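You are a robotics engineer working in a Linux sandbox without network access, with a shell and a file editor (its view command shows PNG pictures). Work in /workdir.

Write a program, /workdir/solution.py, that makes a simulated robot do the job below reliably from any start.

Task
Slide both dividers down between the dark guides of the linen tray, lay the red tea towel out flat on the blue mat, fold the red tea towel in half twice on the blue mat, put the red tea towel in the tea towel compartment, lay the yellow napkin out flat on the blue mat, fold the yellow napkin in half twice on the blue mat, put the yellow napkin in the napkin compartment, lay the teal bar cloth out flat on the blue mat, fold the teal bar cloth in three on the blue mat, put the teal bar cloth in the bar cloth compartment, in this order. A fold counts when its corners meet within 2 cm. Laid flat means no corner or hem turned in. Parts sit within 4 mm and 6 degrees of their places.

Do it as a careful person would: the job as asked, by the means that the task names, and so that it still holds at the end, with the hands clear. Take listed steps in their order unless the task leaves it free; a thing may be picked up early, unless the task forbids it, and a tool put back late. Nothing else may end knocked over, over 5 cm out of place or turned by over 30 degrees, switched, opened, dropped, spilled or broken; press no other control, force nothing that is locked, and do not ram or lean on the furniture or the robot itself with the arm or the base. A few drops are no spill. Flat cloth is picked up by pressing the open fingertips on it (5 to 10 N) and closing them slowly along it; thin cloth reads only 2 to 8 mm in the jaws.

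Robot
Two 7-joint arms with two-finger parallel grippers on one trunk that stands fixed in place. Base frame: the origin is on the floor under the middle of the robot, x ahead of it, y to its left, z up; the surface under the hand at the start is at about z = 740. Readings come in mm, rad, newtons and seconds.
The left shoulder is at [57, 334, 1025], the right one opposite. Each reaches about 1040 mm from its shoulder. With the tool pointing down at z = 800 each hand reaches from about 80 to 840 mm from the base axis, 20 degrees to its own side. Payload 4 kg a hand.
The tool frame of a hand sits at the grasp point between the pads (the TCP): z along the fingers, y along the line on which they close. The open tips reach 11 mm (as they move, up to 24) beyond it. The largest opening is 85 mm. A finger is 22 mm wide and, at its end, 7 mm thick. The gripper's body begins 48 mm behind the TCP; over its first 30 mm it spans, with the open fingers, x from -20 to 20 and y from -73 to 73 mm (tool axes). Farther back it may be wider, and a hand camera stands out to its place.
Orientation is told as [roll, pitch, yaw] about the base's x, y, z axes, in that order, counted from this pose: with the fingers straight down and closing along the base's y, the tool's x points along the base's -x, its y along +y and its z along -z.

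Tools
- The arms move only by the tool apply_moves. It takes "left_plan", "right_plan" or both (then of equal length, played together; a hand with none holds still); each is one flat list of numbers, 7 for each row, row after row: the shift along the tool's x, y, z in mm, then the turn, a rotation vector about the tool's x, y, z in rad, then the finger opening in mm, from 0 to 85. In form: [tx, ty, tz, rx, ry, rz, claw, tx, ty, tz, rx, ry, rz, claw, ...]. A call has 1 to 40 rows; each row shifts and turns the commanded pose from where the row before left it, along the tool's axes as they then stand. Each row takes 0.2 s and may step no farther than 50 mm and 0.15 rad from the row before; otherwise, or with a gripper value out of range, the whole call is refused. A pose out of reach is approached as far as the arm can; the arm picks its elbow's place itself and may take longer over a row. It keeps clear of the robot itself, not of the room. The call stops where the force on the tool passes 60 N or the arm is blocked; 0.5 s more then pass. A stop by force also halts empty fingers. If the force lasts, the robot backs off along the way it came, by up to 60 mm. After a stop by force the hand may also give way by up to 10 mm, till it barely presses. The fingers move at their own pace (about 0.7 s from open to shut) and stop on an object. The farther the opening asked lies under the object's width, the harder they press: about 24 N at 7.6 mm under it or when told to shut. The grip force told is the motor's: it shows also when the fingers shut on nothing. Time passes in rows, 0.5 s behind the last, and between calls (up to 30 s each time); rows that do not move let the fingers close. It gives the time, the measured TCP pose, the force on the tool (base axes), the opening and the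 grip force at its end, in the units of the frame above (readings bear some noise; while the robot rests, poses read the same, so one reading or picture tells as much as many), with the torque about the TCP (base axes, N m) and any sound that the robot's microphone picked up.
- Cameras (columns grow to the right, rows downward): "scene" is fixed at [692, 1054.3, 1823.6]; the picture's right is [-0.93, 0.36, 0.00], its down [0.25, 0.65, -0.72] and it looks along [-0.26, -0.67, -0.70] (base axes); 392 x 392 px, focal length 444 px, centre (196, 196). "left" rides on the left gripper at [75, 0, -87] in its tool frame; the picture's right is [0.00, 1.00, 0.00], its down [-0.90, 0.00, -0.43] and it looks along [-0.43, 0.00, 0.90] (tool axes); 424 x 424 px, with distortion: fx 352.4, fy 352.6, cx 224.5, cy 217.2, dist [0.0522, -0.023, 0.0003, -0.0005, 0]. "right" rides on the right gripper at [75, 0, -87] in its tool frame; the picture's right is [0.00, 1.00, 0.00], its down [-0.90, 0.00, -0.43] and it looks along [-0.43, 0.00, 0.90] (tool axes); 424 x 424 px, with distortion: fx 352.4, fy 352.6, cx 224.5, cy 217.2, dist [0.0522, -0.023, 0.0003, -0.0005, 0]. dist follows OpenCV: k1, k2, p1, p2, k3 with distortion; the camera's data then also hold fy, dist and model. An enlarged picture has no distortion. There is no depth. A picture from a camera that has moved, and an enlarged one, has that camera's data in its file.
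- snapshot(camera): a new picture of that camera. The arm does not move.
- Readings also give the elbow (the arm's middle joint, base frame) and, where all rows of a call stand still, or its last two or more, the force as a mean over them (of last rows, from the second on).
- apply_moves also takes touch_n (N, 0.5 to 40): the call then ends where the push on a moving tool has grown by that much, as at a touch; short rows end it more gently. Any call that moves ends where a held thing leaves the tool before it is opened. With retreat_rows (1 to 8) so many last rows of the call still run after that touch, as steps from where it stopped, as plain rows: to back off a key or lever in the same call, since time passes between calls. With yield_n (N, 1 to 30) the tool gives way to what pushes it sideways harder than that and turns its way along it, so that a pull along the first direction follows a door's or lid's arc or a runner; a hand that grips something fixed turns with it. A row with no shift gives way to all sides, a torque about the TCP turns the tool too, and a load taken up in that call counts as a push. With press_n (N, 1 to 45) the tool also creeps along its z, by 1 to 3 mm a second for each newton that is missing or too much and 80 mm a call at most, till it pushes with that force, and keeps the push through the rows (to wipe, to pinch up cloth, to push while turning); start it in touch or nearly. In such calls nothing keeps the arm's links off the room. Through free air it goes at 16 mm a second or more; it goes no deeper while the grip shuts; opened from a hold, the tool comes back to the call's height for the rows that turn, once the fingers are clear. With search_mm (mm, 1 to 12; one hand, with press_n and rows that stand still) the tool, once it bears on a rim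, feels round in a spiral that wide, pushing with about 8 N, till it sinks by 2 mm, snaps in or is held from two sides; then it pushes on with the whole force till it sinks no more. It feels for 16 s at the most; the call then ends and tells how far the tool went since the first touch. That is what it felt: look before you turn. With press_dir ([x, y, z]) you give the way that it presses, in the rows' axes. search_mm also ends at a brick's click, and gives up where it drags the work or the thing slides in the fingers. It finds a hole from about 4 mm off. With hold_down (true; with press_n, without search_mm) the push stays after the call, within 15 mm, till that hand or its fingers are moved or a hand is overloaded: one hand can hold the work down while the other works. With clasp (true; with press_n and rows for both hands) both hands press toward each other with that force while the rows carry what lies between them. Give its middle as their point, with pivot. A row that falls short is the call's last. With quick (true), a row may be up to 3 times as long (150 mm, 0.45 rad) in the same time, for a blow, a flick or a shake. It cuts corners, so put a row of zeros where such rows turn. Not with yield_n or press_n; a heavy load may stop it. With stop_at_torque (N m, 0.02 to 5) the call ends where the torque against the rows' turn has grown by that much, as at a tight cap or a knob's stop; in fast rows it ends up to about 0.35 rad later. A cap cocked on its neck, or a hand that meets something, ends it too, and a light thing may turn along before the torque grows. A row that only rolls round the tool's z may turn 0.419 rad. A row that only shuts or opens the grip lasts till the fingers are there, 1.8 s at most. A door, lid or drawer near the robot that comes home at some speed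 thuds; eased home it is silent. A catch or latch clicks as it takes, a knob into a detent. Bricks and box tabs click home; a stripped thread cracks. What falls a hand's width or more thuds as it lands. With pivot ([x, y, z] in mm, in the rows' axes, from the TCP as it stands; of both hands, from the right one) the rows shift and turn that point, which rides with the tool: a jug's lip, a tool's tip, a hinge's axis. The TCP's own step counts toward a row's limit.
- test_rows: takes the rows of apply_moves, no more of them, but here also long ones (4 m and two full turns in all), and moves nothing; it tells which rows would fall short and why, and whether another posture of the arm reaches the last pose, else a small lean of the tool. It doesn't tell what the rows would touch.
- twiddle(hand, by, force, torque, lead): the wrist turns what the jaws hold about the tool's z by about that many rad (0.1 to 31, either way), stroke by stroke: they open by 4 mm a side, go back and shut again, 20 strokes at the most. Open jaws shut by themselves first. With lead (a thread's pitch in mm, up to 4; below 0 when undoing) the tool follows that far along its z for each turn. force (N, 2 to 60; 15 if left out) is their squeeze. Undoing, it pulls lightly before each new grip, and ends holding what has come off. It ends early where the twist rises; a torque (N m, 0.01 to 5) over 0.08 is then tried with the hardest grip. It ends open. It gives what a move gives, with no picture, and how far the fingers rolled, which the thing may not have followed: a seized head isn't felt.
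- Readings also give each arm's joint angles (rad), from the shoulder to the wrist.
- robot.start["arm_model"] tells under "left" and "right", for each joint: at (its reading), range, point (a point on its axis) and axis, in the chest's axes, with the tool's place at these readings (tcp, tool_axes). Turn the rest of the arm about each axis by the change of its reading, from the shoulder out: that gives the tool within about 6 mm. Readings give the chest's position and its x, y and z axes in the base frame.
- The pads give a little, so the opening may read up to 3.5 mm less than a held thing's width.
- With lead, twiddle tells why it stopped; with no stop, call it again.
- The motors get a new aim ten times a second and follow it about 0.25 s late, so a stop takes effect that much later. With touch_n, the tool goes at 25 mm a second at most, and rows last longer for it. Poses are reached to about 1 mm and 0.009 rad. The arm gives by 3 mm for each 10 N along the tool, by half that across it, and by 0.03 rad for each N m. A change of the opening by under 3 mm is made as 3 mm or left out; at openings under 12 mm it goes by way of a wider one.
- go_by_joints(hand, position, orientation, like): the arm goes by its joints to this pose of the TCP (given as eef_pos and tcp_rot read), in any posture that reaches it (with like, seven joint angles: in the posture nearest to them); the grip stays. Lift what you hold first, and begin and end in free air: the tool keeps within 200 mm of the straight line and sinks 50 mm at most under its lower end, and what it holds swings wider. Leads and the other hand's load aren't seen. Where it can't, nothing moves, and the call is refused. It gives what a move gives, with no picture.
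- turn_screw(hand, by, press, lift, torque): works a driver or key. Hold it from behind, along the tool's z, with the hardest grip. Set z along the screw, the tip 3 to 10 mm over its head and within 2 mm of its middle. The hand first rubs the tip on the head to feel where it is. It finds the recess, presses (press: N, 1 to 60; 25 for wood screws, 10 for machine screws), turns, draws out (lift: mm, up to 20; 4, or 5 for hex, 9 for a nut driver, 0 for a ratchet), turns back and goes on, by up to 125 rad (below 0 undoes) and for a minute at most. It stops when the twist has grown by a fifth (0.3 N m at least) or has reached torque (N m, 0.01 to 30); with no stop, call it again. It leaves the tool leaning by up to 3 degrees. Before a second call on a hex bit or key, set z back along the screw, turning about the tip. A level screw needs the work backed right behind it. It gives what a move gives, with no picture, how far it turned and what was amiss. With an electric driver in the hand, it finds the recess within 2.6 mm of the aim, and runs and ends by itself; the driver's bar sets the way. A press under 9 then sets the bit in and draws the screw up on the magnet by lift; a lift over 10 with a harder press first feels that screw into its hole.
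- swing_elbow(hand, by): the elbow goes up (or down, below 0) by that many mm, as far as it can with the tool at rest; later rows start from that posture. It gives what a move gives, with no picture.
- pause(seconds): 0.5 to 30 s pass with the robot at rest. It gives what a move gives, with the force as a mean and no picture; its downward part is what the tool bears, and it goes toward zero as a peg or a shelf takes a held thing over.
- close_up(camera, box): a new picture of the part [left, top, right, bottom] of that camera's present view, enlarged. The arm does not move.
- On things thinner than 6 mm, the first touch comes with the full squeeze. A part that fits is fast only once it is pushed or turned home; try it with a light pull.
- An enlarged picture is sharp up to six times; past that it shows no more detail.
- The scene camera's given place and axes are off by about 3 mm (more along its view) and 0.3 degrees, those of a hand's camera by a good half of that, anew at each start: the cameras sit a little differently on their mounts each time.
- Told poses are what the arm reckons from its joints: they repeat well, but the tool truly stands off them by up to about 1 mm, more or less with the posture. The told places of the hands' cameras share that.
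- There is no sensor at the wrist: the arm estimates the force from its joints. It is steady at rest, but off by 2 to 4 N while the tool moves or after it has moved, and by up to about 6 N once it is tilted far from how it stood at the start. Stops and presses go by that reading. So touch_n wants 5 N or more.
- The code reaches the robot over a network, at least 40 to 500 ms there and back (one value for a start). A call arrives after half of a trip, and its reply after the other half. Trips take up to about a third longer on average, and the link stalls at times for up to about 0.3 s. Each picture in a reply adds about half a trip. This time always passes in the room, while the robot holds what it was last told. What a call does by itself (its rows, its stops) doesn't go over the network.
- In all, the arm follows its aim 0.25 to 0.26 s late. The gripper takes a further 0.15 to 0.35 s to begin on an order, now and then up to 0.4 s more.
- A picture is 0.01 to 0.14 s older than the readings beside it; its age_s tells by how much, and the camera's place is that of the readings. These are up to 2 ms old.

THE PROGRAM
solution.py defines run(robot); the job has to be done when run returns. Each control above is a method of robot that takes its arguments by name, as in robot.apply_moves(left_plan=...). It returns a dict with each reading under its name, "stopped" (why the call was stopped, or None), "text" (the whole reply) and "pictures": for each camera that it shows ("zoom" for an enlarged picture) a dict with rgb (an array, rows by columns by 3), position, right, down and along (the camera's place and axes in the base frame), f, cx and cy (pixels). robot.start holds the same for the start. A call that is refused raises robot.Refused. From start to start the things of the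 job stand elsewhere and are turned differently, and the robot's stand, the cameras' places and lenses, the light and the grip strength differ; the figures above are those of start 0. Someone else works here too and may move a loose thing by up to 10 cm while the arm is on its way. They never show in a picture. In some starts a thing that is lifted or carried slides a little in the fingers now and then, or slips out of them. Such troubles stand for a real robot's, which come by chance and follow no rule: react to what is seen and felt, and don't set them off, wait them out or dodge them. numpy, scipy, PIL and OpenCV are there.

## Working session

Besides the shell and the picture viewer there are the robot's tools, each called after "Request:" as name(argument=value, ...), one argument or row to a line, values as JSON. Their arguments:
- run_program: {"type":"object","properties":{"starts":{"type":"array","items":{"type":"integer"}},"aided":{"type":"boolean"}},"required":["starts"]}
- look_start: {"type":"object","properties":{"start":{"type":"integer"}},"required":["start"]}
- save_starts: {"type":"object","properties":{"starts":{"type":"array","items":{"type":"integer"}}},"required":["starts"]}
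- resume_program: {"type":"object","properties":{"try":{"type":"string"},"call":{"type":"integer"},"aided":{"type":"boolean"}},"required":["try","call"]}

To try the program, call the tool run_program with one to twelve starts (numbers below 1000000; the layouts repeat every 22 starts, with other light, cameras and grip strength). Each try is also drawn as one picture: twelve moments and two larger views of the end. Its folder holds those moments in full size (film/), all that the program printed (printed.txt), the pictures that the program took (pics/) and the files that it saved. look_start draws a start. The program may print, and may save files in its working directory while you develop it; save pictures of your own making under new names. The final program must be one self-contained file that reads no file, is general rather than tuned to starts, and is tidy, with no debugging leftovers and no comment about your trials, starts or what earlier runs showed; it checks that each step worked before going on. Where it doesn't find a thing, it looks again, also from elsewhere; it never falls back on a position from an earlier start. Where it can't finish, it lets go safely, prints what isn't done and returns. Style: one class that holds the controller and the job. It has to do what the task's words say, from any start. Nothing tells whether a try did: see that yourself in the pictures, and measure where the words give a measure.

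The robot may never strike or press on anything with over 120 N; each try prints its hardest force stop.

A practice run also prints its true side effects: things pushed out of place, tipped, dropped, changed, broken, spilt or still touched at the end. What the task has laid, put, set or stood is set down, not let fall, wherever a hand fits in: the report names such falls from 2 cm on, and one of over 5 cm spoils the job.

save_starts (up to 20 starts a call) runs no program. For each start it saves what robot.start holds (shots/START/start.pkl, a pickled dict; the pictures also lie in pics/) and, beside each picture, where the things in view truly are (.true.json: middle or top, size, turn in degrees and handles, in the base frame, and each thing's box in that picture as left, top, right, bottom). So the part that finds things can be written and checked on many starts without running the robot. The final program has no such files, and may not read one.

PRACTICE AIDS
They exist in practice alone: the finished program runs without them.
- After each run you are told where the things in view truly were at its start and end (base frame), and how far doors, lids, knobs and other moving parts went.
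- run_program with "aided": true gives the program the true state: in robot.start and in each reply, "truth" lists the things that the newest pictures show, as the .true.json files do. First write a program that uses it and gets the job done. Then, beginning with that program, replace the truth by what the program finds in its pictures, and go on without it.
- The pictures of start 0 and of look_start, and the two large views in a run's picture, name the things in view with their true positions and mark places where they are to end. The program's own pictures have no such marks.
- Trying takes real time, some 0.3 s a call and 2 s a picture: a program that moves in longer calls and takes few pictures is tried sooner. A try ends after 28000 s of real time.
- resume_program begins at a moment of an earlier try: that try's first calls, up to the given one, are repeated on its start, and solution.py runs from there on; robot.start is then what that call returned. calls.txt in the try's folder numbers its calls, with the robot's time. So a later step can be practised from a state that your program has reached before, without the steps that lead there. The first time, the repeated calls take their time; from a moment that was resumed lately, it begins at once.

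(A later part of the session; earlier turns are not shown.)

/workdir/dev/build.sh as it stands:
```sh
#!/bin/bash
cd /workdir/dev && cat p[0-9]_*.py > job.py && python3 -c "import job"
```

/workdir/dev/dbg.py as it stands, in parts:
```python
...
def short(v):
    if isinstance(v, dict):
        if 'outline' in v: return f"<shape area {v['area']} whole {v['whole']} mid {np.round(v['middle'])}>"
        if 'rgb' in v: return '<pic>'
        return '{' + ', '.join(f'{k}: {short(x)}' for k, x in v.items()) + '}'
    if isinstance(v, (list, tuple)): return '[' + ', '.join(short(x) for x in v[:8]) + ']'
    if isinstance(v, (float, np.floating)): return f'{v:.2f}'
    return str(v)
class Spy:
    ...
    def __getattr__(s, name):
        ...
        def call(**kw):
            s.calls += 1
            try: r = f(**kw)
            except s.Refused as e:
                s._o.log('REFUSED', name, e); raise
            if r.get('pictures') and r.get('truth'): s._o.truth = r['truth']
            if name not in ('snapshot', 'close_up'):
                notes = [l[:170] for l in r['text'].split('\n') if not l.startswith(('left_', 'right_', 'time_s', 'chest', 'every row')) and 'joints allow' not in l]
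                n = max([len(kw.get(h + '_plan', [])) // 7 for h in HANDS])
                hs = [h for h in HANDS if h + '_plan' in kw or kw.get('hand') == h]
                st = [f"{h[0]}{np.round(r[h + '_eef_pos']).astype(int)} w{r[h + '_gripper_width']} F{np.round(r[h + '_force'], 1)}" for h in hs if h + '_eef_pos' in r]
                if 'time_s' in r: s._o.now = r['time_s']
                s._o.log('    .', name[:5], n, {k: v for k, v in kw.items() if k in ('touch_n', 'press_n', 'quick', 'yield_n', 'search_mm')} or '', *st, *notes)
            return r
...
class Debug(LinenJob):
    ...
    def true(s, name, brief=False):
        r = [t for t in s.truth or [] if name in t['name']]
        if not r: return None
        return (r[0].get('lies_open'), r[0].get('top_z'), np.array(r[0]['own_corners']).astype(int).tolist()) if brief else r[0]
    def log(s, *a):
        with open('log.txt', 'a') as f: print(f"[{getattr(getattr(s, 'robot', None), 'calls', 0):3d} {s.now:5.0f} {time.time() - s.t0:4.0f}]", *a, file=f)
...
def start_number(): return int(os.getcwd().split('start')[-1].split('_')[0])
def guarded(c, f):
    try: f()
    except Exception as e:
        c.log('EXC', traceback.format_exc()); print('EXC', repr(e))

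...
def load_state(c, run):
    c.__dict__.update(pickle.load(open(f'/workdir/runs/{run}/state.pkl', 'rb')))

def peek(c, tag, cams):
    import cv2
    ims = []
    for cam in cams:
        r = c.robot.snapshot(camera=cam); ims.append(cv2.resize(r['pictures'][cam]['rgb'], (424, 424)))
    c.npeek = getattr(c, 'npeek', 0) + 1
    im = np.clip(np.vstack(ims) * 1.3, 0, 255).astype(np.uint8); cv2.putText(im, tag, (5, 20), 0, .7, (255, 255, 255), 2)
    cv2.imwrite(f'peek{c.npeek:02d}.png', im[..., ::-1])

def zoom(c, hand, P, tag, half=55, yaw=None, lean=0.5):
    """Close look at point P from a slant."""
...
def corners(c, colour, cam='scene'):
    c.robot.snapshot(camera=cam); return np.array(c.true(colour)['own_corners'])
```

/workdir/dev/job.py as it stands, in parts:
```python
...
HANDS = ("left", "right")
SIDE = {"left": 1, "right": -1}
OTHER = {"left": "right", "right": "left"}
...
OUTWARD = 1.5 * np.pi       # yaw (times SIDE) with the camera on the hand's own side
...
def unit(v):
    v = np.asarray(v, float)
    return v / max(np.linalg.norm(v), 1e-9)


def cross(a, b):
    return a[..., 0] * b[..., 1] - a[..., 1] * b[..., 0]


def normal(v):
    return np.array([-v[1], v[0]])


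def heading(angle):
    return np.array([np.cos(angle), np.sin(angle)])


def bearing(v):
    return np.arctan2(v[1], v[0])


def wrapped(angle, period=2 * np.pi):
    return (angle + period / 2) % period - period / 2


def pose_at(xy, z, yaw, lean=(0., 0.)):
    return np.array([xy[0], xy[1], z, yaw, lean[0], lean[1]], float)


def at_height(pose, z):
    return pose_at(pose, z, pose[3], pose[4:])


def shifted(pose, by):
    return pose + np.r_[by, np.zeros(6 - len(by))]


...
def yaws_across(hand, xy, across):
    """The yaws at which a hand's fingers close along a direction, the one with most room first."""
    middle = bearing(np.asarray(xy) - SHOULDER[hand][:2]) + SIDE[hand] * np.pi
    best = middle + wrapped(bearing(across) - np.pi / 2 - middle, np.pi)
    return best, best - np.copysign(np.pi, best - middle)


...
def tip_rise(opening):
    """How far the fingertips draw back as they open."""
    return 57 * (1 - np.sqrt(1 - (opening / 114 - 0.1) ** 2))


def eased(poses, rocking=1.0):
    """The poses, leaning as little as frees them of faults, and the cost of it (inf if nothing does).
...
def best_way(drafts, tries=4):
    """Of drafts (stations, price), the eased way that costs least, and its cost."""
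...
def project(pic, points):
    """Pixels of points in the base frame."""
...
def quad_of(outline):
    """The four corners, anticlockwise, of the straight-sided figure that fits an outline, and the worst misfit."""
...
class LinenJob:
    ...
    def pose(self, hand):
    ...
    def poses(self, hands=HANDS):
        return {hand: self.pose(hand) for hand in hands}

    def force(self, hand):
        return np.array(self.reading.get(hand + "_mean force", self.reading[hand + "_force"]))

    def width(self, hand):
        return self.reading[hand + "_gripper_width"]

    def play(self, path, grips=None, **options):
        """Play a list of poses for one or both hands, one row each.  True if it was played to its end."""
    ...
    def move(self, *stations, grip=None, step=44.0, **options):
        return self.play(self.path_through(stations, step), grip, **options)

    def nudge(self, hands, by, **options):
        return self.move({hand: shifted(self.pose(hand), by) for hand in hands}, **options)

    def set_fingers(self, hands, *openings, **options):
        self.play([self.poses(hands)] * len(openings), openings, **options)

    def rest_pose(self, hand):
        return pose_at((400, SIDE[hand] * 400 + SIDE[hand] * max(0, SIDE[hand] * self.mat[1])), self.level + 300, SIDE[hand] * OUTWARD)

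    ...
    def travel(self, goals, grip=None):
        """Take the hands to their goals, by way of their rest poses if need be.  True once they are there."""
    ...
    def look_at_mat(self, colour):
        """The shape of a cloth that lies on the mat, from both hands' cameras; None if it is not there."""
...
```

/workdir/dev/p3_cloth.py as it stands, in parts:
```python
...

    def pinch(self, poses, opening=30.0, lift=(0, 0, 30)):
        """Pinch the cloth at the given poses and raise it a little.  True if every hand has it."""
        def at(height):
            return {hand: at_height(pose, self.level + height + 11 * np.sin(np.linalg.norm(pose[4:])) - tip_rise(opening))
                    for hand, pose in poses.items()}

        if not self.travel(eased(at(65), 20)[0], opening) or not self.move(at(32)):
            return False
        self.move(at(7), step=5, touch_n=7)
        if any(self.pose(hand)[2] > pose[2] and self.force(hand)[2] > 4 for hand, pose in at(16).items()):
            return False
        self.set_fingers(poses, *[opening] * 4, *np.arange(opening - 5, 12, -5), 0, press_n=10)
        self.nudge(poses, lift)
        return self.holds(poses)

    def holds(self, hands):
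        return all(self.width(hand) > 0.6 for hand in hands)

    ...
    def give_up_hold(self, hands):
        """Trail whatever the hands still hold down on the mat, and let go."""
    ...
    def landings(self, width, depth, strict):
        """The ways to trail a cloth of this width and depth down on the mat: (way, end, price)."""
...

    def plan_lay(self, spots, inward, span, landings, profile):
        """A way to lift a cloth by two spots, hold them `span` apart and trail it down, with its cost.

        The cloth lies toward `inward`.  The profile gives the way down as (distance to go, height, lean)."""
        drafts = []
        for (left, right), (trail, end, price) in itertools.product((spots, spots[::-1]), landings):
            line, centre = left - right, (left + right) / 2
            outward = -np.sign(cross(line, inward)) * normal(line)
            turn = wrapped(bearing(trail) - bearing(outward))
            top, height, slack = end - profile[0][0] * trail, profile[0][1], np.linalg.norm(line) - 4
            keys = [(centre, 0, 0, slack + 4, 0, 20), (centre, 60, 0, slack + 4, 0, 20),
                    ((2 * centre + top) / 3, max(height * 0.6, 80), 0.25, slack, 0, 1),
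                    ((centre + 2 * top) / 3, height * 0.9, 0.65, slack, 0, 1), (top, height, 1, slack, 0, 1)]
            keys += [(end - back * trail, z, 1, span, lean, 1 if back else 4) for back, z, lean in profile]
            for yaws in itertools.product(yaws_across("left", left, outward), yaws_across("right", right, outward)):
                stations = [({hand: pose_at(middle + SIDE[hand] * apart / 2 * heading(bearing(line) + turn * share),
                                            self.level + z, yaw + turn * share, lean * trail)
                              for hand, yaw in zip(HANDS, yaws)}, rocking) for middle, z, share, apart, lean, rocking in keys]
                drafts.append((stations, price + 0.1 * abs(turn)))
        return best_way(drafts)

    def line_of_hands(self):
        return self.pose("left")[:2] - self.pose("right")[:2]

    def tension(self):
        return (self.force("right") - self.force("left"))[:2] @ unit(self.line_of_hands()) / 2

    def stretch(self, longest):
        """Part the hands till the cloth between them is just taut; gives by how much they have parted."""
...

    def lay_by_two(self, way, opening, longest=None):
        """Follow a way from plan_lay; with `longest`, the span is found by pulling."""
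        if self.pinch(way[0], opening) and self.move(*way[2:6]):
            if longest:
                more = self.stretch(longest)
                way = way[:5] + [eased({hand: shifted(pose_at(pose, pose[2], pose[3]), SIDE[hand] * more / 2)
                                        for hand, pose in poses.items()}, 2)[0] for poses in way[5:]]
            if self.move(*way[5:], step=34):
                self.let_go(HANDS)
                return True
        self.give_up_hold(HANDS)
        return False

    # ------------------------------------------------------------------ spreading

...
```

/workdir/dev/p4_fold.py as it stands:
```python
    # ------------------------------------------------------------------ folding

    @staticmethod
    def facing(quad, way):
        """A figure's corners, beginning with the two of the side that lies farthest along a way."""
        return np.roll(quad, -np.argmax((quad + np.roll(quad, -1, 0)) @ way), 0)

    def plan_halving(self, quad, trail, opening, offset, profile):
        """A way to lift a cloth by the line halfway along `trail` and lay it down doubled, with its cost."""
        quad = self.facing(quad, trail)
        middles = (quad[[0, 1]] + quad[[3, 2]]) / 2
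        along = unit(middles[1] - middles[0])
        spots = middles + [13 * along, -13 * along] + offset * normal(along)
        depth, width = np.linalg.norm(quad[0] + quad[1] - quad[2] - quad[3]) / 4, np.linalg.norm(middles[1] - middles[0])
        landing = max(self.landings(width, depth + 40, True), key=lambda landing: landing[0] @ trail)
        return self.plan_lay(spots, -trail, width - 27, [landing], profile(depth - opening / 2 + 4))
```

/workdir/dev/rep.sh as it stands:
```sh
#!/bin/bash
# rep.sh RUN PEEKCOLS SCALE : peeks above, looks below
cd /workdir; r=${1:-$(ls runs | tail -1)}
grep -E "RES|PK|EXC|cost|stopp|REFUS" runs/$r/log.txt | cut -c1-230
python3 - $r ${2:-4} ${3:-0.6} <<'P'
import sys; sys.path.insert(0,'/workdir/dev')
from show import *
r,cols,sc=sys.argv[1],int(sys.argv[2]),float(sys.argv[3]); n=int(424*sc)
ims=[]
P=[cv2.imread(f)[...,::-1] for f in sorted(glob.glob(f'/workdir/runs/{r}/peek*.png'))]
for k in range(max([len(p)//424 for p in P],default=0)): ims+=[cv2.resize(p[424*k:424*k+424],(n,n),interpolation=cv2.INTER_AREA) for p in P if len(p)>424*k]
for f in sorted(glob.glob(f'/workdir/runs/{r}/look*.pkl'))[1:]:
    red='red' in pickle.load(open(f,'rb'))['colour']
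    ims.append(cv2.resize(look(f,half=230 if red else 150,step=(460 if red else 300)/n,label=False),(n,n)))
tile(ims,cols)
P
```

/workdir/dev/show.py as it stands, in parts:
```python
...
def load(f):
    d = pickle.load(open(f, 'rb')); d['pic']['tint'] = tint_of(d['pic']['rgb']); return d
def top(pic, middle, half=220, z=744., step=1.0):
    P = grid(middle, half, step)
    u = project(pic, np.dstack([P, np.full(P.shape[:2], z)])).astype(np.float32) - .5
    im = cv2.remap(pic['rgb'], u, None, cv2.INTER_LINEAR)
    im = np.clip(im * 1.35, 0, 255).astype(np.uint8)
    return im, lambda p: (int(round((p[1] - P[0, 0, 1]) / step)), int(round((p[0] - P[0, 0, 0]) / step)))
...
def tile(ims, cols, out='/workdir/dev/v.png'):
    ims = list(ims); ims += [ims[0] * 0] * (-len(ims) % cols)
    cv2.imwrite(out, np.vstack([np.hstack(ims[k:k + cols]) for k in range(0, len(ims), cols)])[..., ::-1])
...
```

View /workdir/dev/v.png

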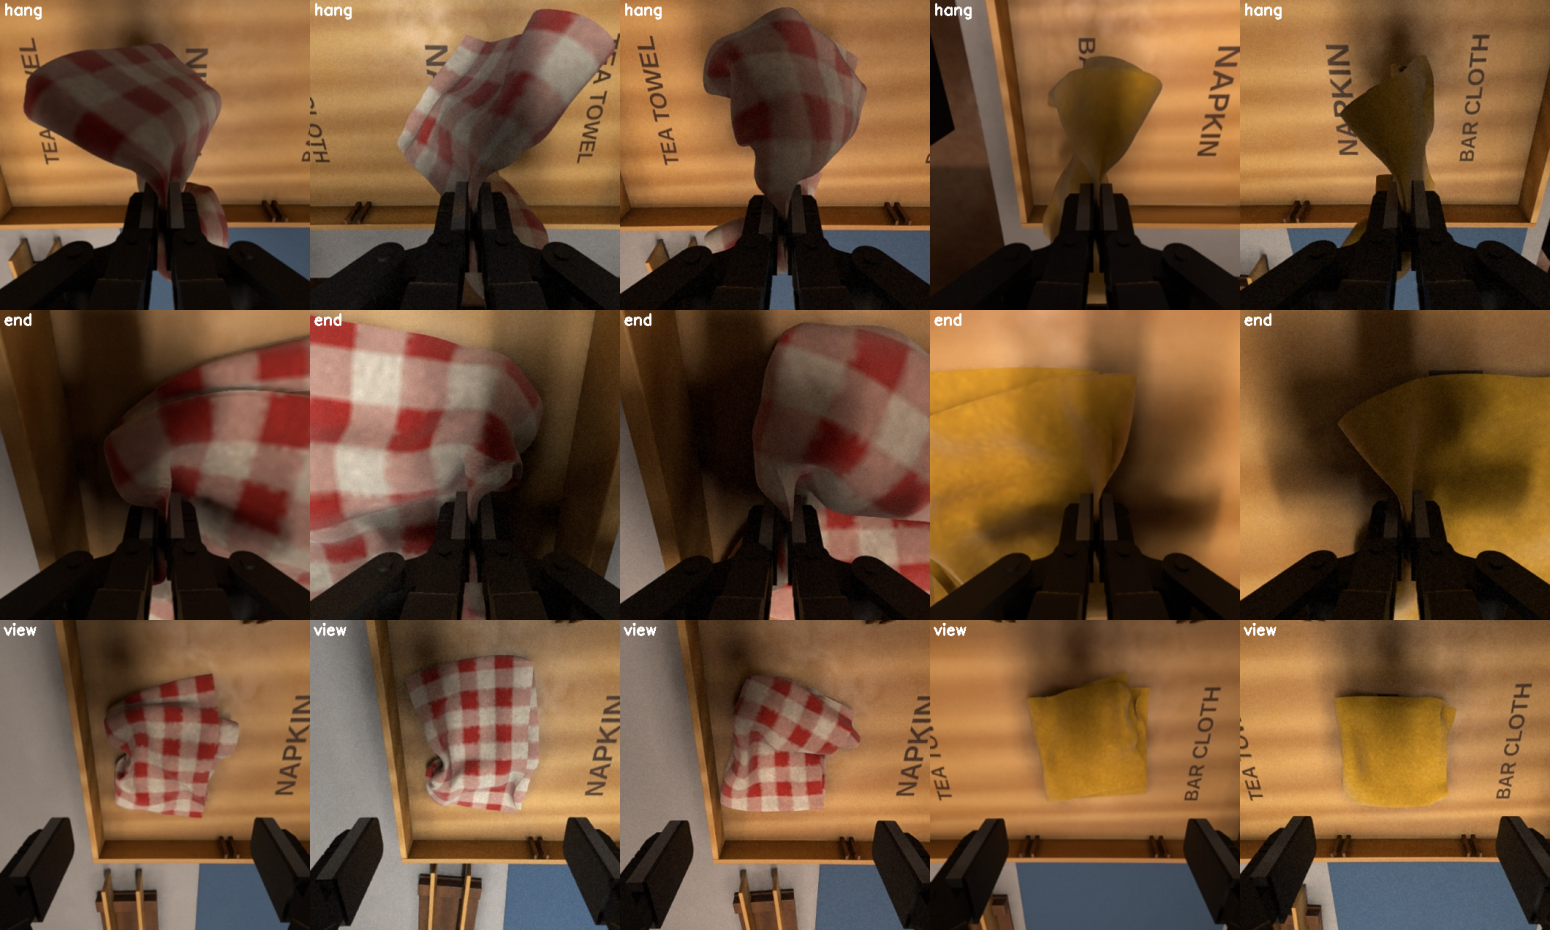

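```bash
cd /workdir; python3 - <<'P'
import sys; sys.path.insert(0,'/workdir/dev')
from show import *
for r in sorted(glob.glob('runs/022_start*'))+sorted(glob.glob('runs/008_start*')):
    out=[]
    for f in sorted(glob.glob(r+'/look*.pkl')):
        L=pickle.load(open(f,'rb')); T=L['truth']
        if T and T['lies_open']>=0.92:
            P=np.array(T['own_corners'])[:,:2]
            a=P[1]-P[0]+P[2]-P[3]; b=P[3]-P[0]+P[2]-P[1]
            q,m=quad_of(L['shape']['outline'])
            k=np.argmin(np.linalg.norm(q-P[0],axis=1)); q=np.roll(q,-k,0)
            if np.linalg.norm(q[1]-P[1])>60: q=q[[0,3,2,1]]
            a2=q[1]-q[0]+q[2]-q[3]; b2=q[3]-q[0]+q[2]-q[1]
            out.append(f'{np.degrees(np.arcsin(unit(a)@unit(b))):.1f}/{np.degrees(np.arcsin(unit(a2)@unit(b2))):.1f}')
    print(r[5:], L['colour'], *out)
P
```

```text
022_start0 red 1.8/2.0
022_start1 yellow 0.5/0.2
022_start10 red 8.3/2.3 4.4/1.9 2.5/2.3 1.1/0.9 2.2/1.4 1.7/1.5 0.4/0.7 1.8/1.4
022_start11 yellow 7.5/2.7 5.5/2.2 5.8/1.7 3.0/1.1 3.9/1.4 3.2/1.4 1.3/0.1
022_start2 red
022_start3 yellow 1.3/1.4 1.2/2.5 2.4/1.8 2.3/3.5
022_start4 red 0.4/0.6 0.1/-0.1 0.6/0.2
022_start5 yellow 0.2/3.7 -0.1/2.3 -0.6/2.2 0.2/2.3 1.9/1.4 2.0/1.4 0.7/1.6 0.3/1.9 2.1/3.1
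022_start6 red 0.9/0.9
022_start7 yellow 3.5/2.9 3.0/2.2 2.6/1.9
022_start8 red 1.0/0.7
022_start9 yellow 1.8/0.9 1.6/0.5 2.7/0.5 3.3/0.2 1.2/-0.5 2.5/0.3 2.5/1.0 1.7/0.9 2.6/0.6 2.9/0.6 2.8/1.2 3.5/1.6
008_start0 red -4.0/-3.7 -3.2/-3.5
008_start1 yellow 5.5/3.2 3.6/3.0 6.9/2.9 4.8/2.7
008_start10 yellow 6.1/1.0 6.9/1.2 6.3/1.9 7.6/2.0
008_start11 teal -0.2/-0.1
008_start2 teal 22.7/2.1 -0.8/-0.5
008_start3 red
008_start4 yellow
008_start5 teal 0.0/0.3
008_start6 red
008_start7 yellow 1.2/-0.3 1.6/0.7 1.4/0.5 0.8/0.1
008_start8 teal 0.5/-0.3
008_start9 red 7.1/3.7
```

View /workdir/start0/pics/000_scene.png

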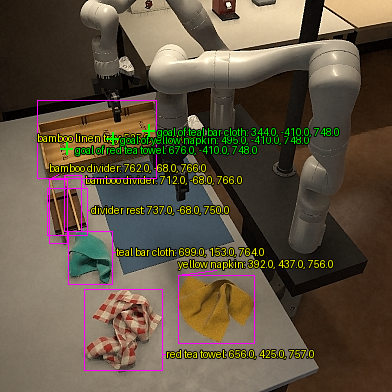

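```bash
cd /workdir
for r in 011_start5 012_start7 013_start7 014_start7 015_start7; do echo "== $r"; grep -E "RES|PK" runs/$r/log.txt | cut -c17-170; done; sed -n 5,40p runs/015_start7/solution.py | cut -c1-260
```

```text
== 011_start5
 RES start {'name': 'teal bar cloth', 'centre': [406.0, -30.0, 745.0], 'corners': [[284.0, 92.0, 745.0], [284.0, -153.0, 748.0], [524.0, -157.0, 745.0], [
 RES fold1 {'name': 'teal bar cloth', 'centre': [454.0, -31.0, 748.0], 'corners': [[395.0, 94.0, 745.0], [389.0, -155.0, 745.0], [541.0, -156.0, 745.0], [
 RES fold2 {'name': 'teal bar cloth', 'centre': [408.0, -29.0, 751.0], 'corners': [[362.0, 90.0, 759.0], [359.0, -149.0, 759.0], [444.0, -152.0, 758.0], [
== 012_start7
 RES start {'name': 'yellow napkin', 'centre': [492.0, 0.0, 744.0], 'corners': [[359.0, 139.0, 743.0], [365.0, -137.0, 743.0], [627.0, -136.0, 748.0], [62
 RES fold1 {'name': 'yellow napkin', 'centre': [420.0, 1.0, 744.0], 'corners': [[352.0, 138.0, 743.0], [356.0, -136.0, 743.0], [491.0, -138.0, 743.0], [48
 RES fold2 {'name': 'yellow napkin', 'centre': [423.0, 75.0, 747.0], 'corners': [[348.0, 139.0, 747.0], [377.0, -10.0, 743.0], [508.0, 33.0, 744.0], [480.
== 013_start7
 RES start [[352.0, 138.0, 743.0], [356.0, -136.0, 743.0], [362.0, -135.0, 757.0], [368.0, 131.0, 759.0]] 759.0
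 PK down (0.5, 760.0, [[352, 138, 743], [356, -136, 743], [362, -135, 757], [368, 131, 760]]) 30.0
 PK shut (0.47, 779.0, [[355, 128, 743], [362, -149, 747], [369, -141, 776], [371, 120, 759]]) 2.4
 PK lift (0.48, 789.0, [[355, 128, 743], [361, -149, 743], [365, -124, 789], [371, 120, 759]]) 2.1
 PK a (0.43, 851.0, [[355, 128, 743], [364, -148, 743], [367, -31, 848], [371, 120, 759]]) 2.1
 PK b (0.35, 847.0, [[355, 128, 743], [332, -53, 750], [420, 68, 817], [371, 120, 759]]) 2.1
 PK end (0.32, 776.0, [[349, 135, 743], [342, -17, 744], [417, 117, 744], [365, 130, 759]]) 2.4
 PK open (0.33, 774.0, [[349, 135, 743], [338, -14, 748], [416, 115, 744], [365, 130, 759]]) 36.3
 PK up (0.33, 774.0, [[349, 135, 743], [338, -14, 748], [416, 116, 744], [365, 130, 759]]) 36.3
 RES fold2 [[349.0, 135.0, 743.0], [338.0, -14.0, 748.0], [416.0, 116.0, 744.0], [365.0, 130.0, 759.0]] 774.0
== 014_start7
 RES start [[352.0, 138.0, 743.0], [356.0, -136.0, 743.0], [362.0, -135.0, 757.0], [368.0, 131.0, 759.0]] 759.0
 PK 26 30 ac  0 (0.5, 760.0, [[352, 139, 743], [356, -135, 743], [362, -134, 758], [368, 132, 759]]) 0.0 0.0
 PK 12 30 al  0 (0.41, 807.0, [[415, 116, 743], [357, -135, 743], [362, -134, 757], [404, 109, 759]]) 2.1 2.1
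 RES 1 [[366.0, 145.0, 743.0], [356.0, -133.0, 743.0], [362.0, -132.0, 757.0], [375.0, 135.0, 758.0]] 760.0
 PK 26 30 ac slow 0 (0.4, 826.0, [[378, 123, 790], [358, -123, 743], [364, -122, 758], [386, 94, 826]]) 2.1 1.5
 PK 12 30 al slow 0 (0.45, 809.0, [[360, 150, 743], [367, -126, 743], [405, -116, 775], [369, 141, 762]]) 1.5 1.5
 RES 2 [[360.0, 150.0, 743.0], [362.0, -127.0, 743.0], [369.0, -126.0, 754.0], [369.0, 141.0, 762.0]] 762.0
 PK 14 30 ac slow 0.1 (0.46, 811.0, [[360, 150, 743], [367, -126, 743], [379, -114, 787], [369, 141, 762]]) 1.5 1.5
 PK 20 42 ac slow 0 (0.41, 823.0, [[380, 128, 785], [359, -114, 743], [366, -114, 756], [394, 98, 823]]) 6.0 2.7
 RES 3 [[366.0, 163.0, 743.0], [358.0, -112.0, 743.0], [365.0, -112.0, 756.0], [379.0, 153.0, 768.0]] 768.0
== 015_start7
 RES start [[352.0, 138.0, 743.0], [356.0, -136.0, 743.0], [362.0, -135.0, 757.0], [368.0, 131.0, 759.0]] 759.0
 PK lift (0.43, 786.0, [[353, 122, 743], [360, -120, 743], [361, -115, 754], [369, 115, 759]]) 2.1 3.3
 PK top (0.08, 898.0, [[387, 112, 743], [386, 70, 742], [362, 67, 762], [372, 108, 766]]) 2.1 3.3
 PK end (0.25, 768.0, [[387, 78, 743], [400, 31, 742], [359, 48, 746], [367, 51, 768]]) 2.1 3.3
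 PK up (0.27, 768.0, [[387, 78, 743], [400, 30, 742], [359, 49, 746], [367, 51, 768]]) 24.0 24.3
 RES 2 [[387.0, 78.0, 743.0], [400.0, 30.0, 742.0], [359.0, 49.0, 746.0], [367.0, 51.0, 768.0]] 768.0
    colour = 'yellow'
    def look(tag):
        s = c.look_at_mat(colour); T = c.true(colour); c.log('RES', tag, T['own_corners'], T['top_z']); return quad_of(s['outline'])[0]
    def halve(q, axis, opening):
        k = np.argmin((q + np.roll(q, -1, 0)) @ axis); q = np.roll(q, -k, 0)
        mids = np.array([q[0] + q[3], q[1] + q[2]]) / 2; u = unit(mids[1] - mids[0]); spots = mids + [13 * u, -13 * u]
        depth = np.linalg.norm(q[0] - q[3]) / 2
        way, cost = c.plan_lay(spots, axis, depth, np.linalg.norm(spots[0] - spots[1]) - 1, [(-axis, spots.mean(0) - axis * depth / 2, 0)], 0.4)
        c.log('cost', cost, way[0], way[-1])
        def pk(tag): peek(c, tag, HANDS); c.log('PK', tag, c.true(colour, True), c.width('left'), c.width('right'))
        c.pinch(way[0], opening); pk('lift'); c.move(*way[2:6]); pk('top'); c.move(*way[5:], step=30); pk('end'); c.let_go(HANDS, 24); pk('up')
    def go():
        q = look('start'); halve(q, np.array([0, 1.]), 40); q = look('2')
    guarded(c, go)
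```

```bash
cd /workdir; ls runs/023_start9/pics | tail -6; python3 - <<'P'
import sys, json; sys.path.insert(0,'/workdir/dev')
from show import *
fs=sorted(glob.glob('runs/023_start9/pics/*left.png'))
ims=[]
for f in (fs[-1],fs[-3]):
    j=json.load(open(f[:-4]+'.json')); pic={k:(np.array(v) if isinstance(v,list) else v) for k,v in j.items()}; pic['rgb']=cv2.imread(f)[...,::-1].copy()
    im,px=top(pic,np.array([565,85.]),50,z=744.,step=0.2)
    for v in range(520,615,10): cv2.line(im,px((v,125)),px((v,130)),(0,255,0))
    for v in range(40,135,10): cv2.line(im,px((605,v)),px((610,v)),(0,255,0))
    ims.append(im); print(pic['position'])
tile(ims,2)
P
```

```text
107_left.json
107_left.png
111_scene.json
111_scene.png
113_left.json
113_left.png
[583.1 289.4 849.8]
[581.  285.5 849.6]
```

View /workdir/dev/v.png

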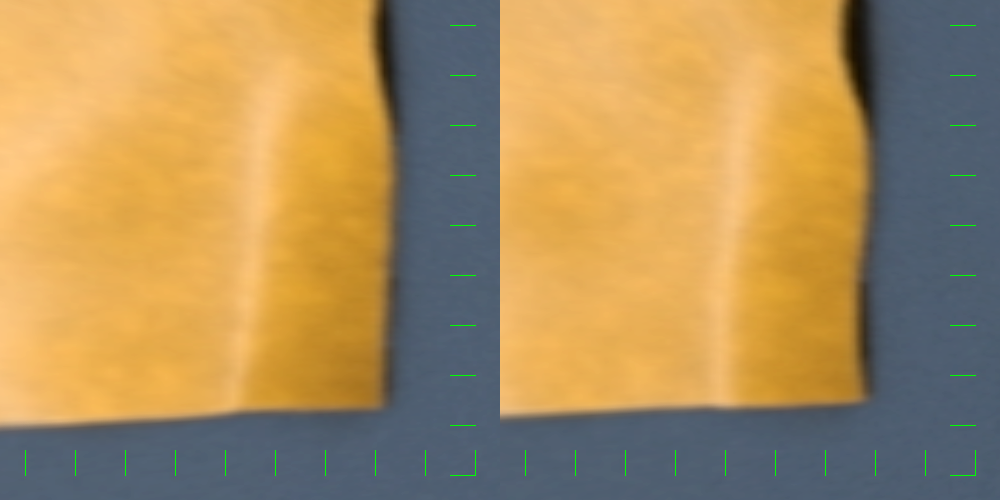

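```bash
cd /workdir; cat > solution.py <<'E'
import sys; sys.path.insert(0, '/workdir/dev')
from dbg import *
def run(robot):
    n = start_number(); c = Debug(robot); load_state(c, f'022_start{n}'); colour = 'yellow'
    def side_view(h, P, tag):
        r = c.robot.snapshot(camera=h); pic = r['pictures'][h]
        u = project(pic, np.array([P[0], P[1], c.level + 12.])); s = 50 * pic['f'] / np.linalg.norm(pic['position'] - [P[0], P[1], c.level])
        z = c.robot.close_up(camera=h, box=[int(u[0] - s), int(u[1] - s), int(u[0] + s), int(u[1] + s)])['pictures']['zoom']['rgb']
        c.npeek = getattr(c, 'npeek', 0) + 1; im = cv2.resize(z, (424, 424)); cv2.putText(im, tag, (5, 25), 0, .9, (255, 255, 255), 2)
        cv2.imwrite(f'peek{c.npeek:02d}.png', im[..., ::-1])
    def go():
        h = 'left'
        for k, j, opening, inset in ((2, 3, 70, 15), (1, 0, 70, 15), (2, 3, 85, 100), (2, 3, 56, 170)):
            C = corners(c, colour)[:, :2]; along = unit(C[j] - C[k]); inw = normal(along) * np.sign(normal(along) @ (C.mean(0) - C[k]))
            S = C[k] + along * inset + inw * (opening / 2 - 1); yaw = OUTWARD
            c.travel({h: pose_at(S, c.level + 30, yaw), 'right': c.rest_pose('right')}, opening); c.move({h: pose_at(S, c.level + 5 - tip_rise(opening), yaw)}, step=8)
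            c.set_fingers([h], *[opening] * 4, opening - 15, opening - 30, 15, 0, press_n=9)
            corners(c, colour); c.log('RES shut', opening, c.width(h), c.true(colour, True))
            side_view(h, S + [0, 10], f'shut {opening}')
            c.nudge([h], [0, 0, 100]); c.set_fingers([h], *[0] * 20); corners(c, colour); c.log('RES up', c.width(h), c.pose(h)[:3], c.true(colour, True))
            c.move({h: pose_at(S - inw * 60, c.level + 4, yaw)}, step=15); c.set_fingers([h], 0, 0, 15, opening, press_n=5); c.nudge([h], [0, 0, 40])
            zoom(c, h, S - inw * 60, f'after {opening}', half=70); c.log('RES after', c.true(colour, True))
    guarded(c, go)
E
```

```text
(no output)
```

Request:
resume_program(
  try="022_start9",
  call=47,
  aided=true,
)

```text
start 9: the program ran to its end; ended at 211 s after 60 calls; force stops 0; side effects: none; picture: runs/024_start9/film.png
truly, at the start (base frame, mm): bamboo divider middle [666.0, -57.0, 766.0], turned -90.0 degrees; bamboo divider middle [716.0, -57.0, 766.0], turned -90.0 degrees; red tea towel middle [699.0, 417.0, 757.0], its own corners [[768.0, 482.0, 741.0], [818.0, 433.0, 756.0], [770.0, 337.0, 741.0], [578.0, 388.0, 747.0]], 23% lying open; blue mat top [440.0, 10.0, 742.0], turned -90.0 degrees; tea towel compartment top [676.0, -410.0, 748.0], turned -90.0 degrees; yellow napkin middle [418.0, 394.0, 755.0], its own corners [[353.0, 459.0, 741.0], [391.0, 345.0, 742.0], [505.0, 291.0, 741.0], [457.0, 522.0, 741.0]], 38% lying open; napkin compartment top [495.0, -410.0, 748.0], turned -90.0 degrees; teal bar cloth middle [738.0, 157.0, 761.0], its own corners [[797.0, 169.0, 753.0], [738.0, 80.0, 747.0], [804.0, 144.0, 747.0], [667.0, 253.0, 744.0]], 26% lying open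; bar cloth compartment top [344.0, -410.0, 748.0], turned -90.0 degrees; divider rest middle [691.0, -57.0, 750.0], turned -90.0 degrees; bamboo linen tray middle [525.0, -410.0, 764.0], turned -90.0 degrees
truly, at the end (base frame, mm): bamboo divider middle [680.0, -57.0, 766.0], turned -95.0 degrees; bamboo divider middle [729.0, -61.0, 766.0], turned -95.0 degrees; red tea towel middle [699.0, 417.0, 757.0], its own corners [[768.0, 482.0, 741.0], [818.0, 433.0, 756.0], [770.0, 337.0, 741.0], [578.0, 388.0, 747.0]], 23% lying open; blue mat top [440.0, 10.0, 742.0], turned -90.0 degrees; tea towel compartment top [676.0, -410.0, 748.0], turned -90.0 degrees; yellow napkin middle [558.0, 57.0, 746.0], its own corners [[427.0, -78.0, 743.0], [435.0, 195.0, 743.0], [668.0, 179.0, 741.0], [665.0, -22.0, 756.0]], 80% lying open; napkin compartment top [495.0, -410.0, 748.0], turned -90.0 degrees; teal bar cloth middle [738.0, 157.0, 761.0], its own corners [[797.0, 169.0, 753.0], [738.0, 80.0, 747.0], [804.0, 144.0, 747.0], [667.0, 253.0, 744.0]], 26% lying open; bar cloth compartment top [344.0, -410.0, 748.0], turned -90.0 degrees; divider rest middle [705.0, -59.0, 750.0], turned -95.0 degrees; bamboo linen tray middle [525.0, -410.0, 764.0], turned -90.0 degrees
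```

```bash
cd /workdir; dev/rep.sh "" 4 0.7
```

```text
[  5   118   14] RES shut 70 2.4 (0.88, 767.0, [[302, -134, 743], [335, 139, 743], [532, 116, 752], [573, -141, 756]])
[ 10   124   34] RES up 2.4 [530.55 105.9  838.1 ] (0.73, 862.0, [[327, -103, 743], [381, 167, 743], [531, 117, 847], [594, -88, 755]])
[ 15   133   51] RES after (0.82, 771.0, [[327, -93, 743], [398, 172, 743], [620, 114, 743], [593, -94, 755]])
[ 20   141   68] RES shut 70 2.0 (0.77, 770.0, [[320, -78, 743], [431, 168, 745], [626, 123, 741], [589, -93, 757]])
[ 25   148   90] RES up 2.0 [428.05 147.97 837.  ] (0.7, 864.0, [[307, -22, 743], [430, 169, 840], [575, 165, 743], [567, -89, 755]])
[ 30   157  110] RES after (0.77, 783.0, [[304, -22, 743], [344, 183, 743], [567, 178, 743], [563, -87, 755]])
[ 35   170  135] RES shut 85 4.0 (0.73, 775.0, [[305, -23, 743], [353, 175, 743], [594, 136, 743], [567, -81, 755]])
[ 40   176  153] RES up 2.4 [524.97  78.75 836.9 ] (0.56, 863.0, [[352, -35, 743], [450, 216, 743], [567, 137, 800], [602, 21, 745]])
[ 45   184  171] RES after (0.7, 776.0, [[372, -41, 743], [443, 219, 743], [657, 154, 741], [611, 4, 757]])
[ 50   197  206] RES shut 56 6.8 (0.72, 772.0, [[376, -43, 743], [443, 219, 743], [660, 157, 741], [583, -7, 750]])
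[ 55   203  223] RES up 2.0 [580.75  -1.15 836.1 ] (0.69, 849.0, [[393, -56, 743], [440, 214, 743], [662, 157, 741], [581, -1, 845]])
[ 60   211  241] RES after (0.8, 764.0, [[427, -78, 743], [435, 195, 743], [668, 179, 741], [665, -22, 756]])
```

View /workdir/dev/v.png

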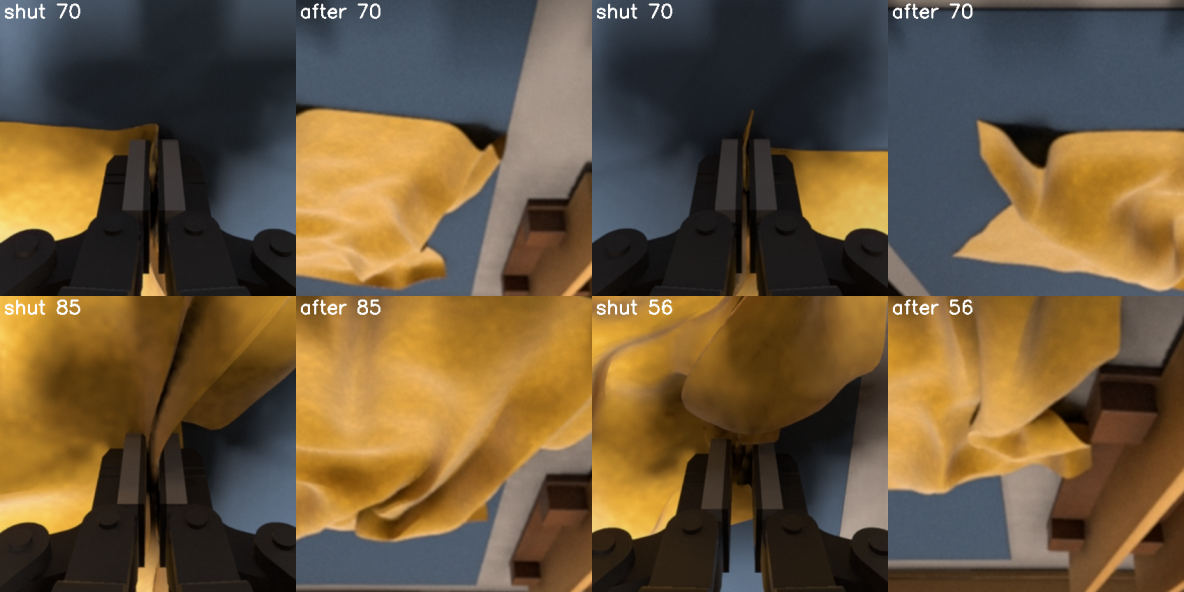

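```bash
cd /workdir
python3 - <<'P'
import re
s=open('dev/p3_cloth.py').read()
a=s.index('    def pinch('); b=s.index('    def holds(')
s=s[:a]+'''    def work_fingers(self, hands, widths, draws, force):
        """Press the fingertips on the cloth and take them through the widths.

        A hand with a way in `draws` moves so that its finger on that side stays in its place."""
        for _ in range(3):
            now, first = self.poses(hands), min(self.width(hand) for hand in hands)
            path = [{hand: shifted(now[hand], [*draws.get(hand, np.zeros(2)) * (first - width) / 2, tip_rise(first) - tip_rise(width)])
                     for hand in hands} for width in widths]
            if self.play(path, widths, press_n=force):
                return
            reached = min(self.width(hand) for hand in hands)
            widths = [reached] * 3 + [width for width in widths[:-1] if (width - reached) * (widths[-1] - reached) > 0] + widths[-1:]

    def pinch(self, poses, opening, draws={}, lift=(0, 0, 30)):
        """Pinch the cloth at the given poses and raise it a little.  True if every hand has it."""
        def at(height):
            return {hand: at_height(pose, self.level + height + 11 * np.sin(np.linalg.norm(pose[4:])) - tip_rise(opening))
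                    for hand, pose in poses.items()}

        if not self.travel(eased(at(65), 20)[0], opening) or not self.move(at(32)):
            return False
        self.move(at(7), step=5, touch_n=7)
        if any(self.pose(hand)[2] > pose[2] and self.force(hand)[2] > 4 for hand, pose in at(16).items()):
            return False
        self.work_fingers(poses, [opening] * 5 + [*np.arange(opening - 5, 12, -5), 0, 0, 0], draws, 10)
        self.nudge(poses, lift)
        return self.holds(poses)

    def unpinch(self, hands, opening, draws={}):
        """Undo a pinch: smooth its pleat out on the mat, and rise."""
        self.work_fingers(hands, [0] * 4 + [*np.arange(14, opening - 3, 7), opening, opening, opening], draws, 6)
        self.nudge(hands, [0, 0, 60], step=30)

'''+s[b:]
a=s.index('    def plan_lay('); b=s.index('    def line_of_hands(')
s=s[:a]+'''    def plan_lay(self, holds, inward, span, landings, profile):
        """A way to lift a cloth by two holds, keep them `span` apart and trail it down, with its cost.

        A hold is a spot and the direction in which the fingers close.  The cloth lies toward `inward`.
        The profile gives the way down as (distance to go, height, lean)."""
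        drafts = []
        for (left, right), (trail, end, price) in itertools.product((holds, holds[::-1]), landings):
            line, centre = left[0] - right[0], (left[0] + right[0]) / 2
            outward = -np.sign(cross(line, inward)) * normal(line)
            turn = wrapped(bearing(trail) - bearing(outward))
            top, height = end - profile[0][0] * trail, profile[0][1]
            keys = [(centre, 0, 0, np.linalg.norm(line), 0, 20), (centre, 60, 0, span - 3, 0, 4),
                    ((2 * centre + top) / 3, max(height * 0.6, 80), 0.25, span - 3, 0, 1),
                    ((centre + 2 * top) / 3, height * 0.9, 0.65, span - 3, 0, 1), (top, height, 1, span - 3, 0, 1)]
            keys += [(end - back * trail, z, 1, span, lean, 1 if back else 8) for back, z, lean in profile]
            for yaws in itertools.product(yaws_across("left", *left), yaws_across("right", *right)):
                stations = [({hand: pose_at(middle + SIDE[hand] * apart / 2 * heading(bearing(line) + turn * share),
                                            self.level + z, yaw + turn * share, lean * trail)
                              for hand, yaw in zip(HANDS, yaws)}, rocking) for middle, z, share, apart, lean, rocking in keys]
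                drafts.append((stations, price + 0.1 * abs(turn)))
        return best_way(drafts)

    @staticmethod
    def draws_of(poses):
        """For each of two hands, the way along its fingers' line toward the other, as far as it points there."""
        ways = {}
        for hand, pose in poses.items():
            closing = normal(heading(pose[3]))
            ways[hand] = closing * (closing @ unit(poses[OTHER[hand]][:2] - pose[:2]))
        return ways

'''+s[b:]
a=s.index('    def lay_by_two('); b=s.index('    # ------------------------------------------------------------------ spreading')
s=s[:a]+'''    def lay_by_two(self, way, opening, longest=None):
        """Follow a way from plan_lay; with `longest`, the span is found by pulling."""
        if self.pinch(way[0], opening, self.draws_of(way[0])) and self.move(*way[2:6]):
            if longest:
                more = self.stretch(longest)
                way = way[:5] + [eased({hand: shifted(pose_at(pose, pose[2], pose[3]), SIDE[hand] * more / 2)
                                        for hand, pose in poses.items()}, 2)[0] for poses in way[5:]]
            if self.move(*way[5:], step=34):
                self.unpinch(HANDS, opening + 6, self.draws_of(way[-1]))
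                return True
        self.give_up_hold(HANDS)
        return False

'''+s[b:]
open('dev/p3_cloth.py','w').write(s)
s=open('dev/p4_fold.py').read()
s=s.replace("return self.plan_lay(spots, -trail,","return self.plan_lay([(spot, normal(along)) for spot in spots], -trail,")
open('dev/p4_fold.py','w').write(s)
P
cat >> dev/dbg.py <<'E'
def shear(q):
    a = q[1] - q[0] + q[2] - q[3]; b = q[3] - q[0] + q[2] - q[1]; return np.degrees(np.arcsin(unit(a[:2]) @ unit(b[:2])))
def report(c, colour, tag):
    s = c.look_at_mat(colour); T = c.true(colour); P = np.array(T['own_corners']); q = quad_of(s['outline'])[0]
    d = np.linalg.norm(P[:, None, :2] - P[None, :, :2], axis=2)
    c.log('RES', tag, P.astype(int).tolist(), 'top', T['top_z'], 'open', T['lies_open'], 'shear %.1f' % shear(q) if T['lies_open'] > .7 else np.sort(d + 999 * np.eye(4), 1)[:, 0].round() if T['lies_open'] > .4 else d.max().round())
    return q
E
cat > solution.py <<'E'
import sys; sys.path.insert(0, '/workdir/dev')
from dbg import *
def run(robot):
    n = start_number(); c = Debug(robot); load_state(c, f'022_start{n}'); colour = 'yellow'
    def pk(tag, cams=HANDS): peek(c, tag, cams); c.log('PK', tag, c.true(colour, True), c.width('left'), c.width('right'))
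    def lay(q, side, opening):
        q = c.facing(q, side); along = unit(q[1] - q[0]); inw = normal(along); L = np.linalg.norm(q[1] - q[0])
        holds = [(q[0] + 47 * along + 13 * inw, along), (q[1] - 47 * along + 13 * inw, along)]; depth = 275
        profile = [(depth + 15, depth + 5, 0), (depth / 2 + 8, depth / 2 + 5, 0), (0, 6, 0)]
        way, cost = c.plan_lay(holds, inw, L - 94 - opening + 2, c.landings(275, 275, True), profile); c.log('cost', cost, short(way[0]), short(way[-1]))
        c.pinch(way[0], opening, c.draws_of(way[0])); pk('lift'); c.move(*way[2:6]); pk('top'); c.log('PK tension', c.tension()); c.move(*way[5:], step=34); pk('end')
        c.unpinch(HANDS, opening + 6, c.draws_of(way[-1]))
    def go():
        q = report(c, colour, 'start'); lay(q, np.array([0, 1.]), 38); q = report(c, colour, 'laid')
    guarded(c, go)
E
dev/build.sh
```

```text
(no output)
```

Request:
resume_program(
  try="022_start9",
  call=47,
  aided=true,
)

```text
start 9: the program ran to its end; ended at 142 s after 21 calls; force stops 0; side effects: none; picture: runs/025_start9/film.png
truly, at the start (base frame, mm): bamboo divider middle [666.0, -57.0, 766.0], turned -90.0 degrees; bamboo divider middle [716.0, -57.0, 766.0], turned -90.0 degrees; red tea towel middle [699.0, 417.0, 757.0], its own corners [[768.0, 482.0, 741.0], [818.0, 433.0, 756.0], [770.0, 337.0, 741.0], [578.0, 388.0, 747.0]], 23% lying open; blue mat top [440.0, 10.0, 742.0], turned -90.0 degrees; tea towel compartment top [676.0, -410.0, 748.0], turned -90.0 degrees; yellow napkin middle [418.0, 394.0, 755.0], its own corners [[353.0, 459.0, 741.0], [391.0, 345.0, 742.0], [505.0, 291.0, 741.0], [457.0, 522.0, 741.0]], 38% lying open; napkin compartment top [495.0, -410.0, 748.0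], turned -90.0 degrees; teal bar cloth middle [738.0, 157.0, 761.0], its own corners [[797.0, 169.0, 753.0], [738.0, 80.0, 747.0], [804.0, 144.0, 747.0], [667.0, 253.0, 744.0]], 26% lying open; bar cloth compartment top [344.0, -410.0, 748.0], turned -90.0 degrees; divider rest middle [691.0, -57.0, 750.0], turned -90.0 degrees; bamboo linen tray middle [525.0, -410.0, 764.0], turned -90.0 degrees
truly, at the end (base frame, mm): bamboo divider middle [666.0, -57.0, 766.0], turned -90.0 degrees; bamboo divider middle [716.0, -57.0, 766.0], turned -90.0 degrees; red tea towel middle [699.0, 417.0, 757.0], its own corners [[768.0, 482.0, 741.0], [818.0, 433.0, 756.0], [770.0, 337.0, 741.0], [578.0, 388.0, 747.0]], 23% lying open; blue mat top [440.0, 10.0, 742.0], turned -90.0 degrees; tea towel compartment top [676.0, -410.0, 748.0], turned -90.0 degrees; yellow napkin middle [430.0, 7.0, 745.0], its own corners [[557.0, -137.0, 743.0], [310.0, -83.0, 743.0], [298.0, 129.0, 743.0], [564.0, 131.0, 755.0]], 92% lying open; napkin compartment top [495.0, -410.0, 748.0], turned -90.0 degrees; teal bar cloth middle [738.0, 157.0, 761.0], its own corners [[797.0, 169.0, 753.0], [738.0, 80.0, 747.0], [804.0, 144.0, 747.0], [667.0, 253.0, 744.0]], 26% lying open; bar cloth compartment top [344.0, -410.0, 748.0], turned -90.0 degrees; divider rest middle [691.0, -57.0, 750.0], turned -90.0 degrees
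```

```bash
cd /workdir; dev/rep.sh "" 4 0.7
```

```text
[  3   110    2] RES start [[301, -157, 743], [300, 116, 743], [564, 122, 743], [567, -142, 756]] top 761.0 open 0.95 shear -0.9
[  3   110    2] cost 0.530293801819906 {left: [518.56 107.39 742.     1.59  -0.     0.  ], right: [342.52 103.89 742.    -4.69  -0.     0.  ]} {left: [312.1   70.12 748.     3.14   0.     0.05], right: [312.   -69.96 748.    -3.1
[ 10   125   23] PK lift (0.83, 781.0, [[297, -148, 743], [355, 118, 743], [523, 125, 744], [570, -137, 756]]) 2.0 2.0
[ 13   129   36] PK top (0.19, 1036.0, [[595, -128, 801], [592, -57, 1000], [601, 57, 1000], [647, 108, 801]]) 2.0 2.0
[ 13   129   36] PK tension 0.5435820066626296
[ 16   134   48] PK end (0.81, 769.0, [[549, -140, 743], [315, -61, 743], [301, 80, 743], [558, 129, 755]]) 2.0 2.0
[ 21   141   61] RES laid [[557, -137, 743], [310, -83, 743], [298, 129, 743], [564, 131, 755]] top 758.0 open 0.92 shear -0.8
```

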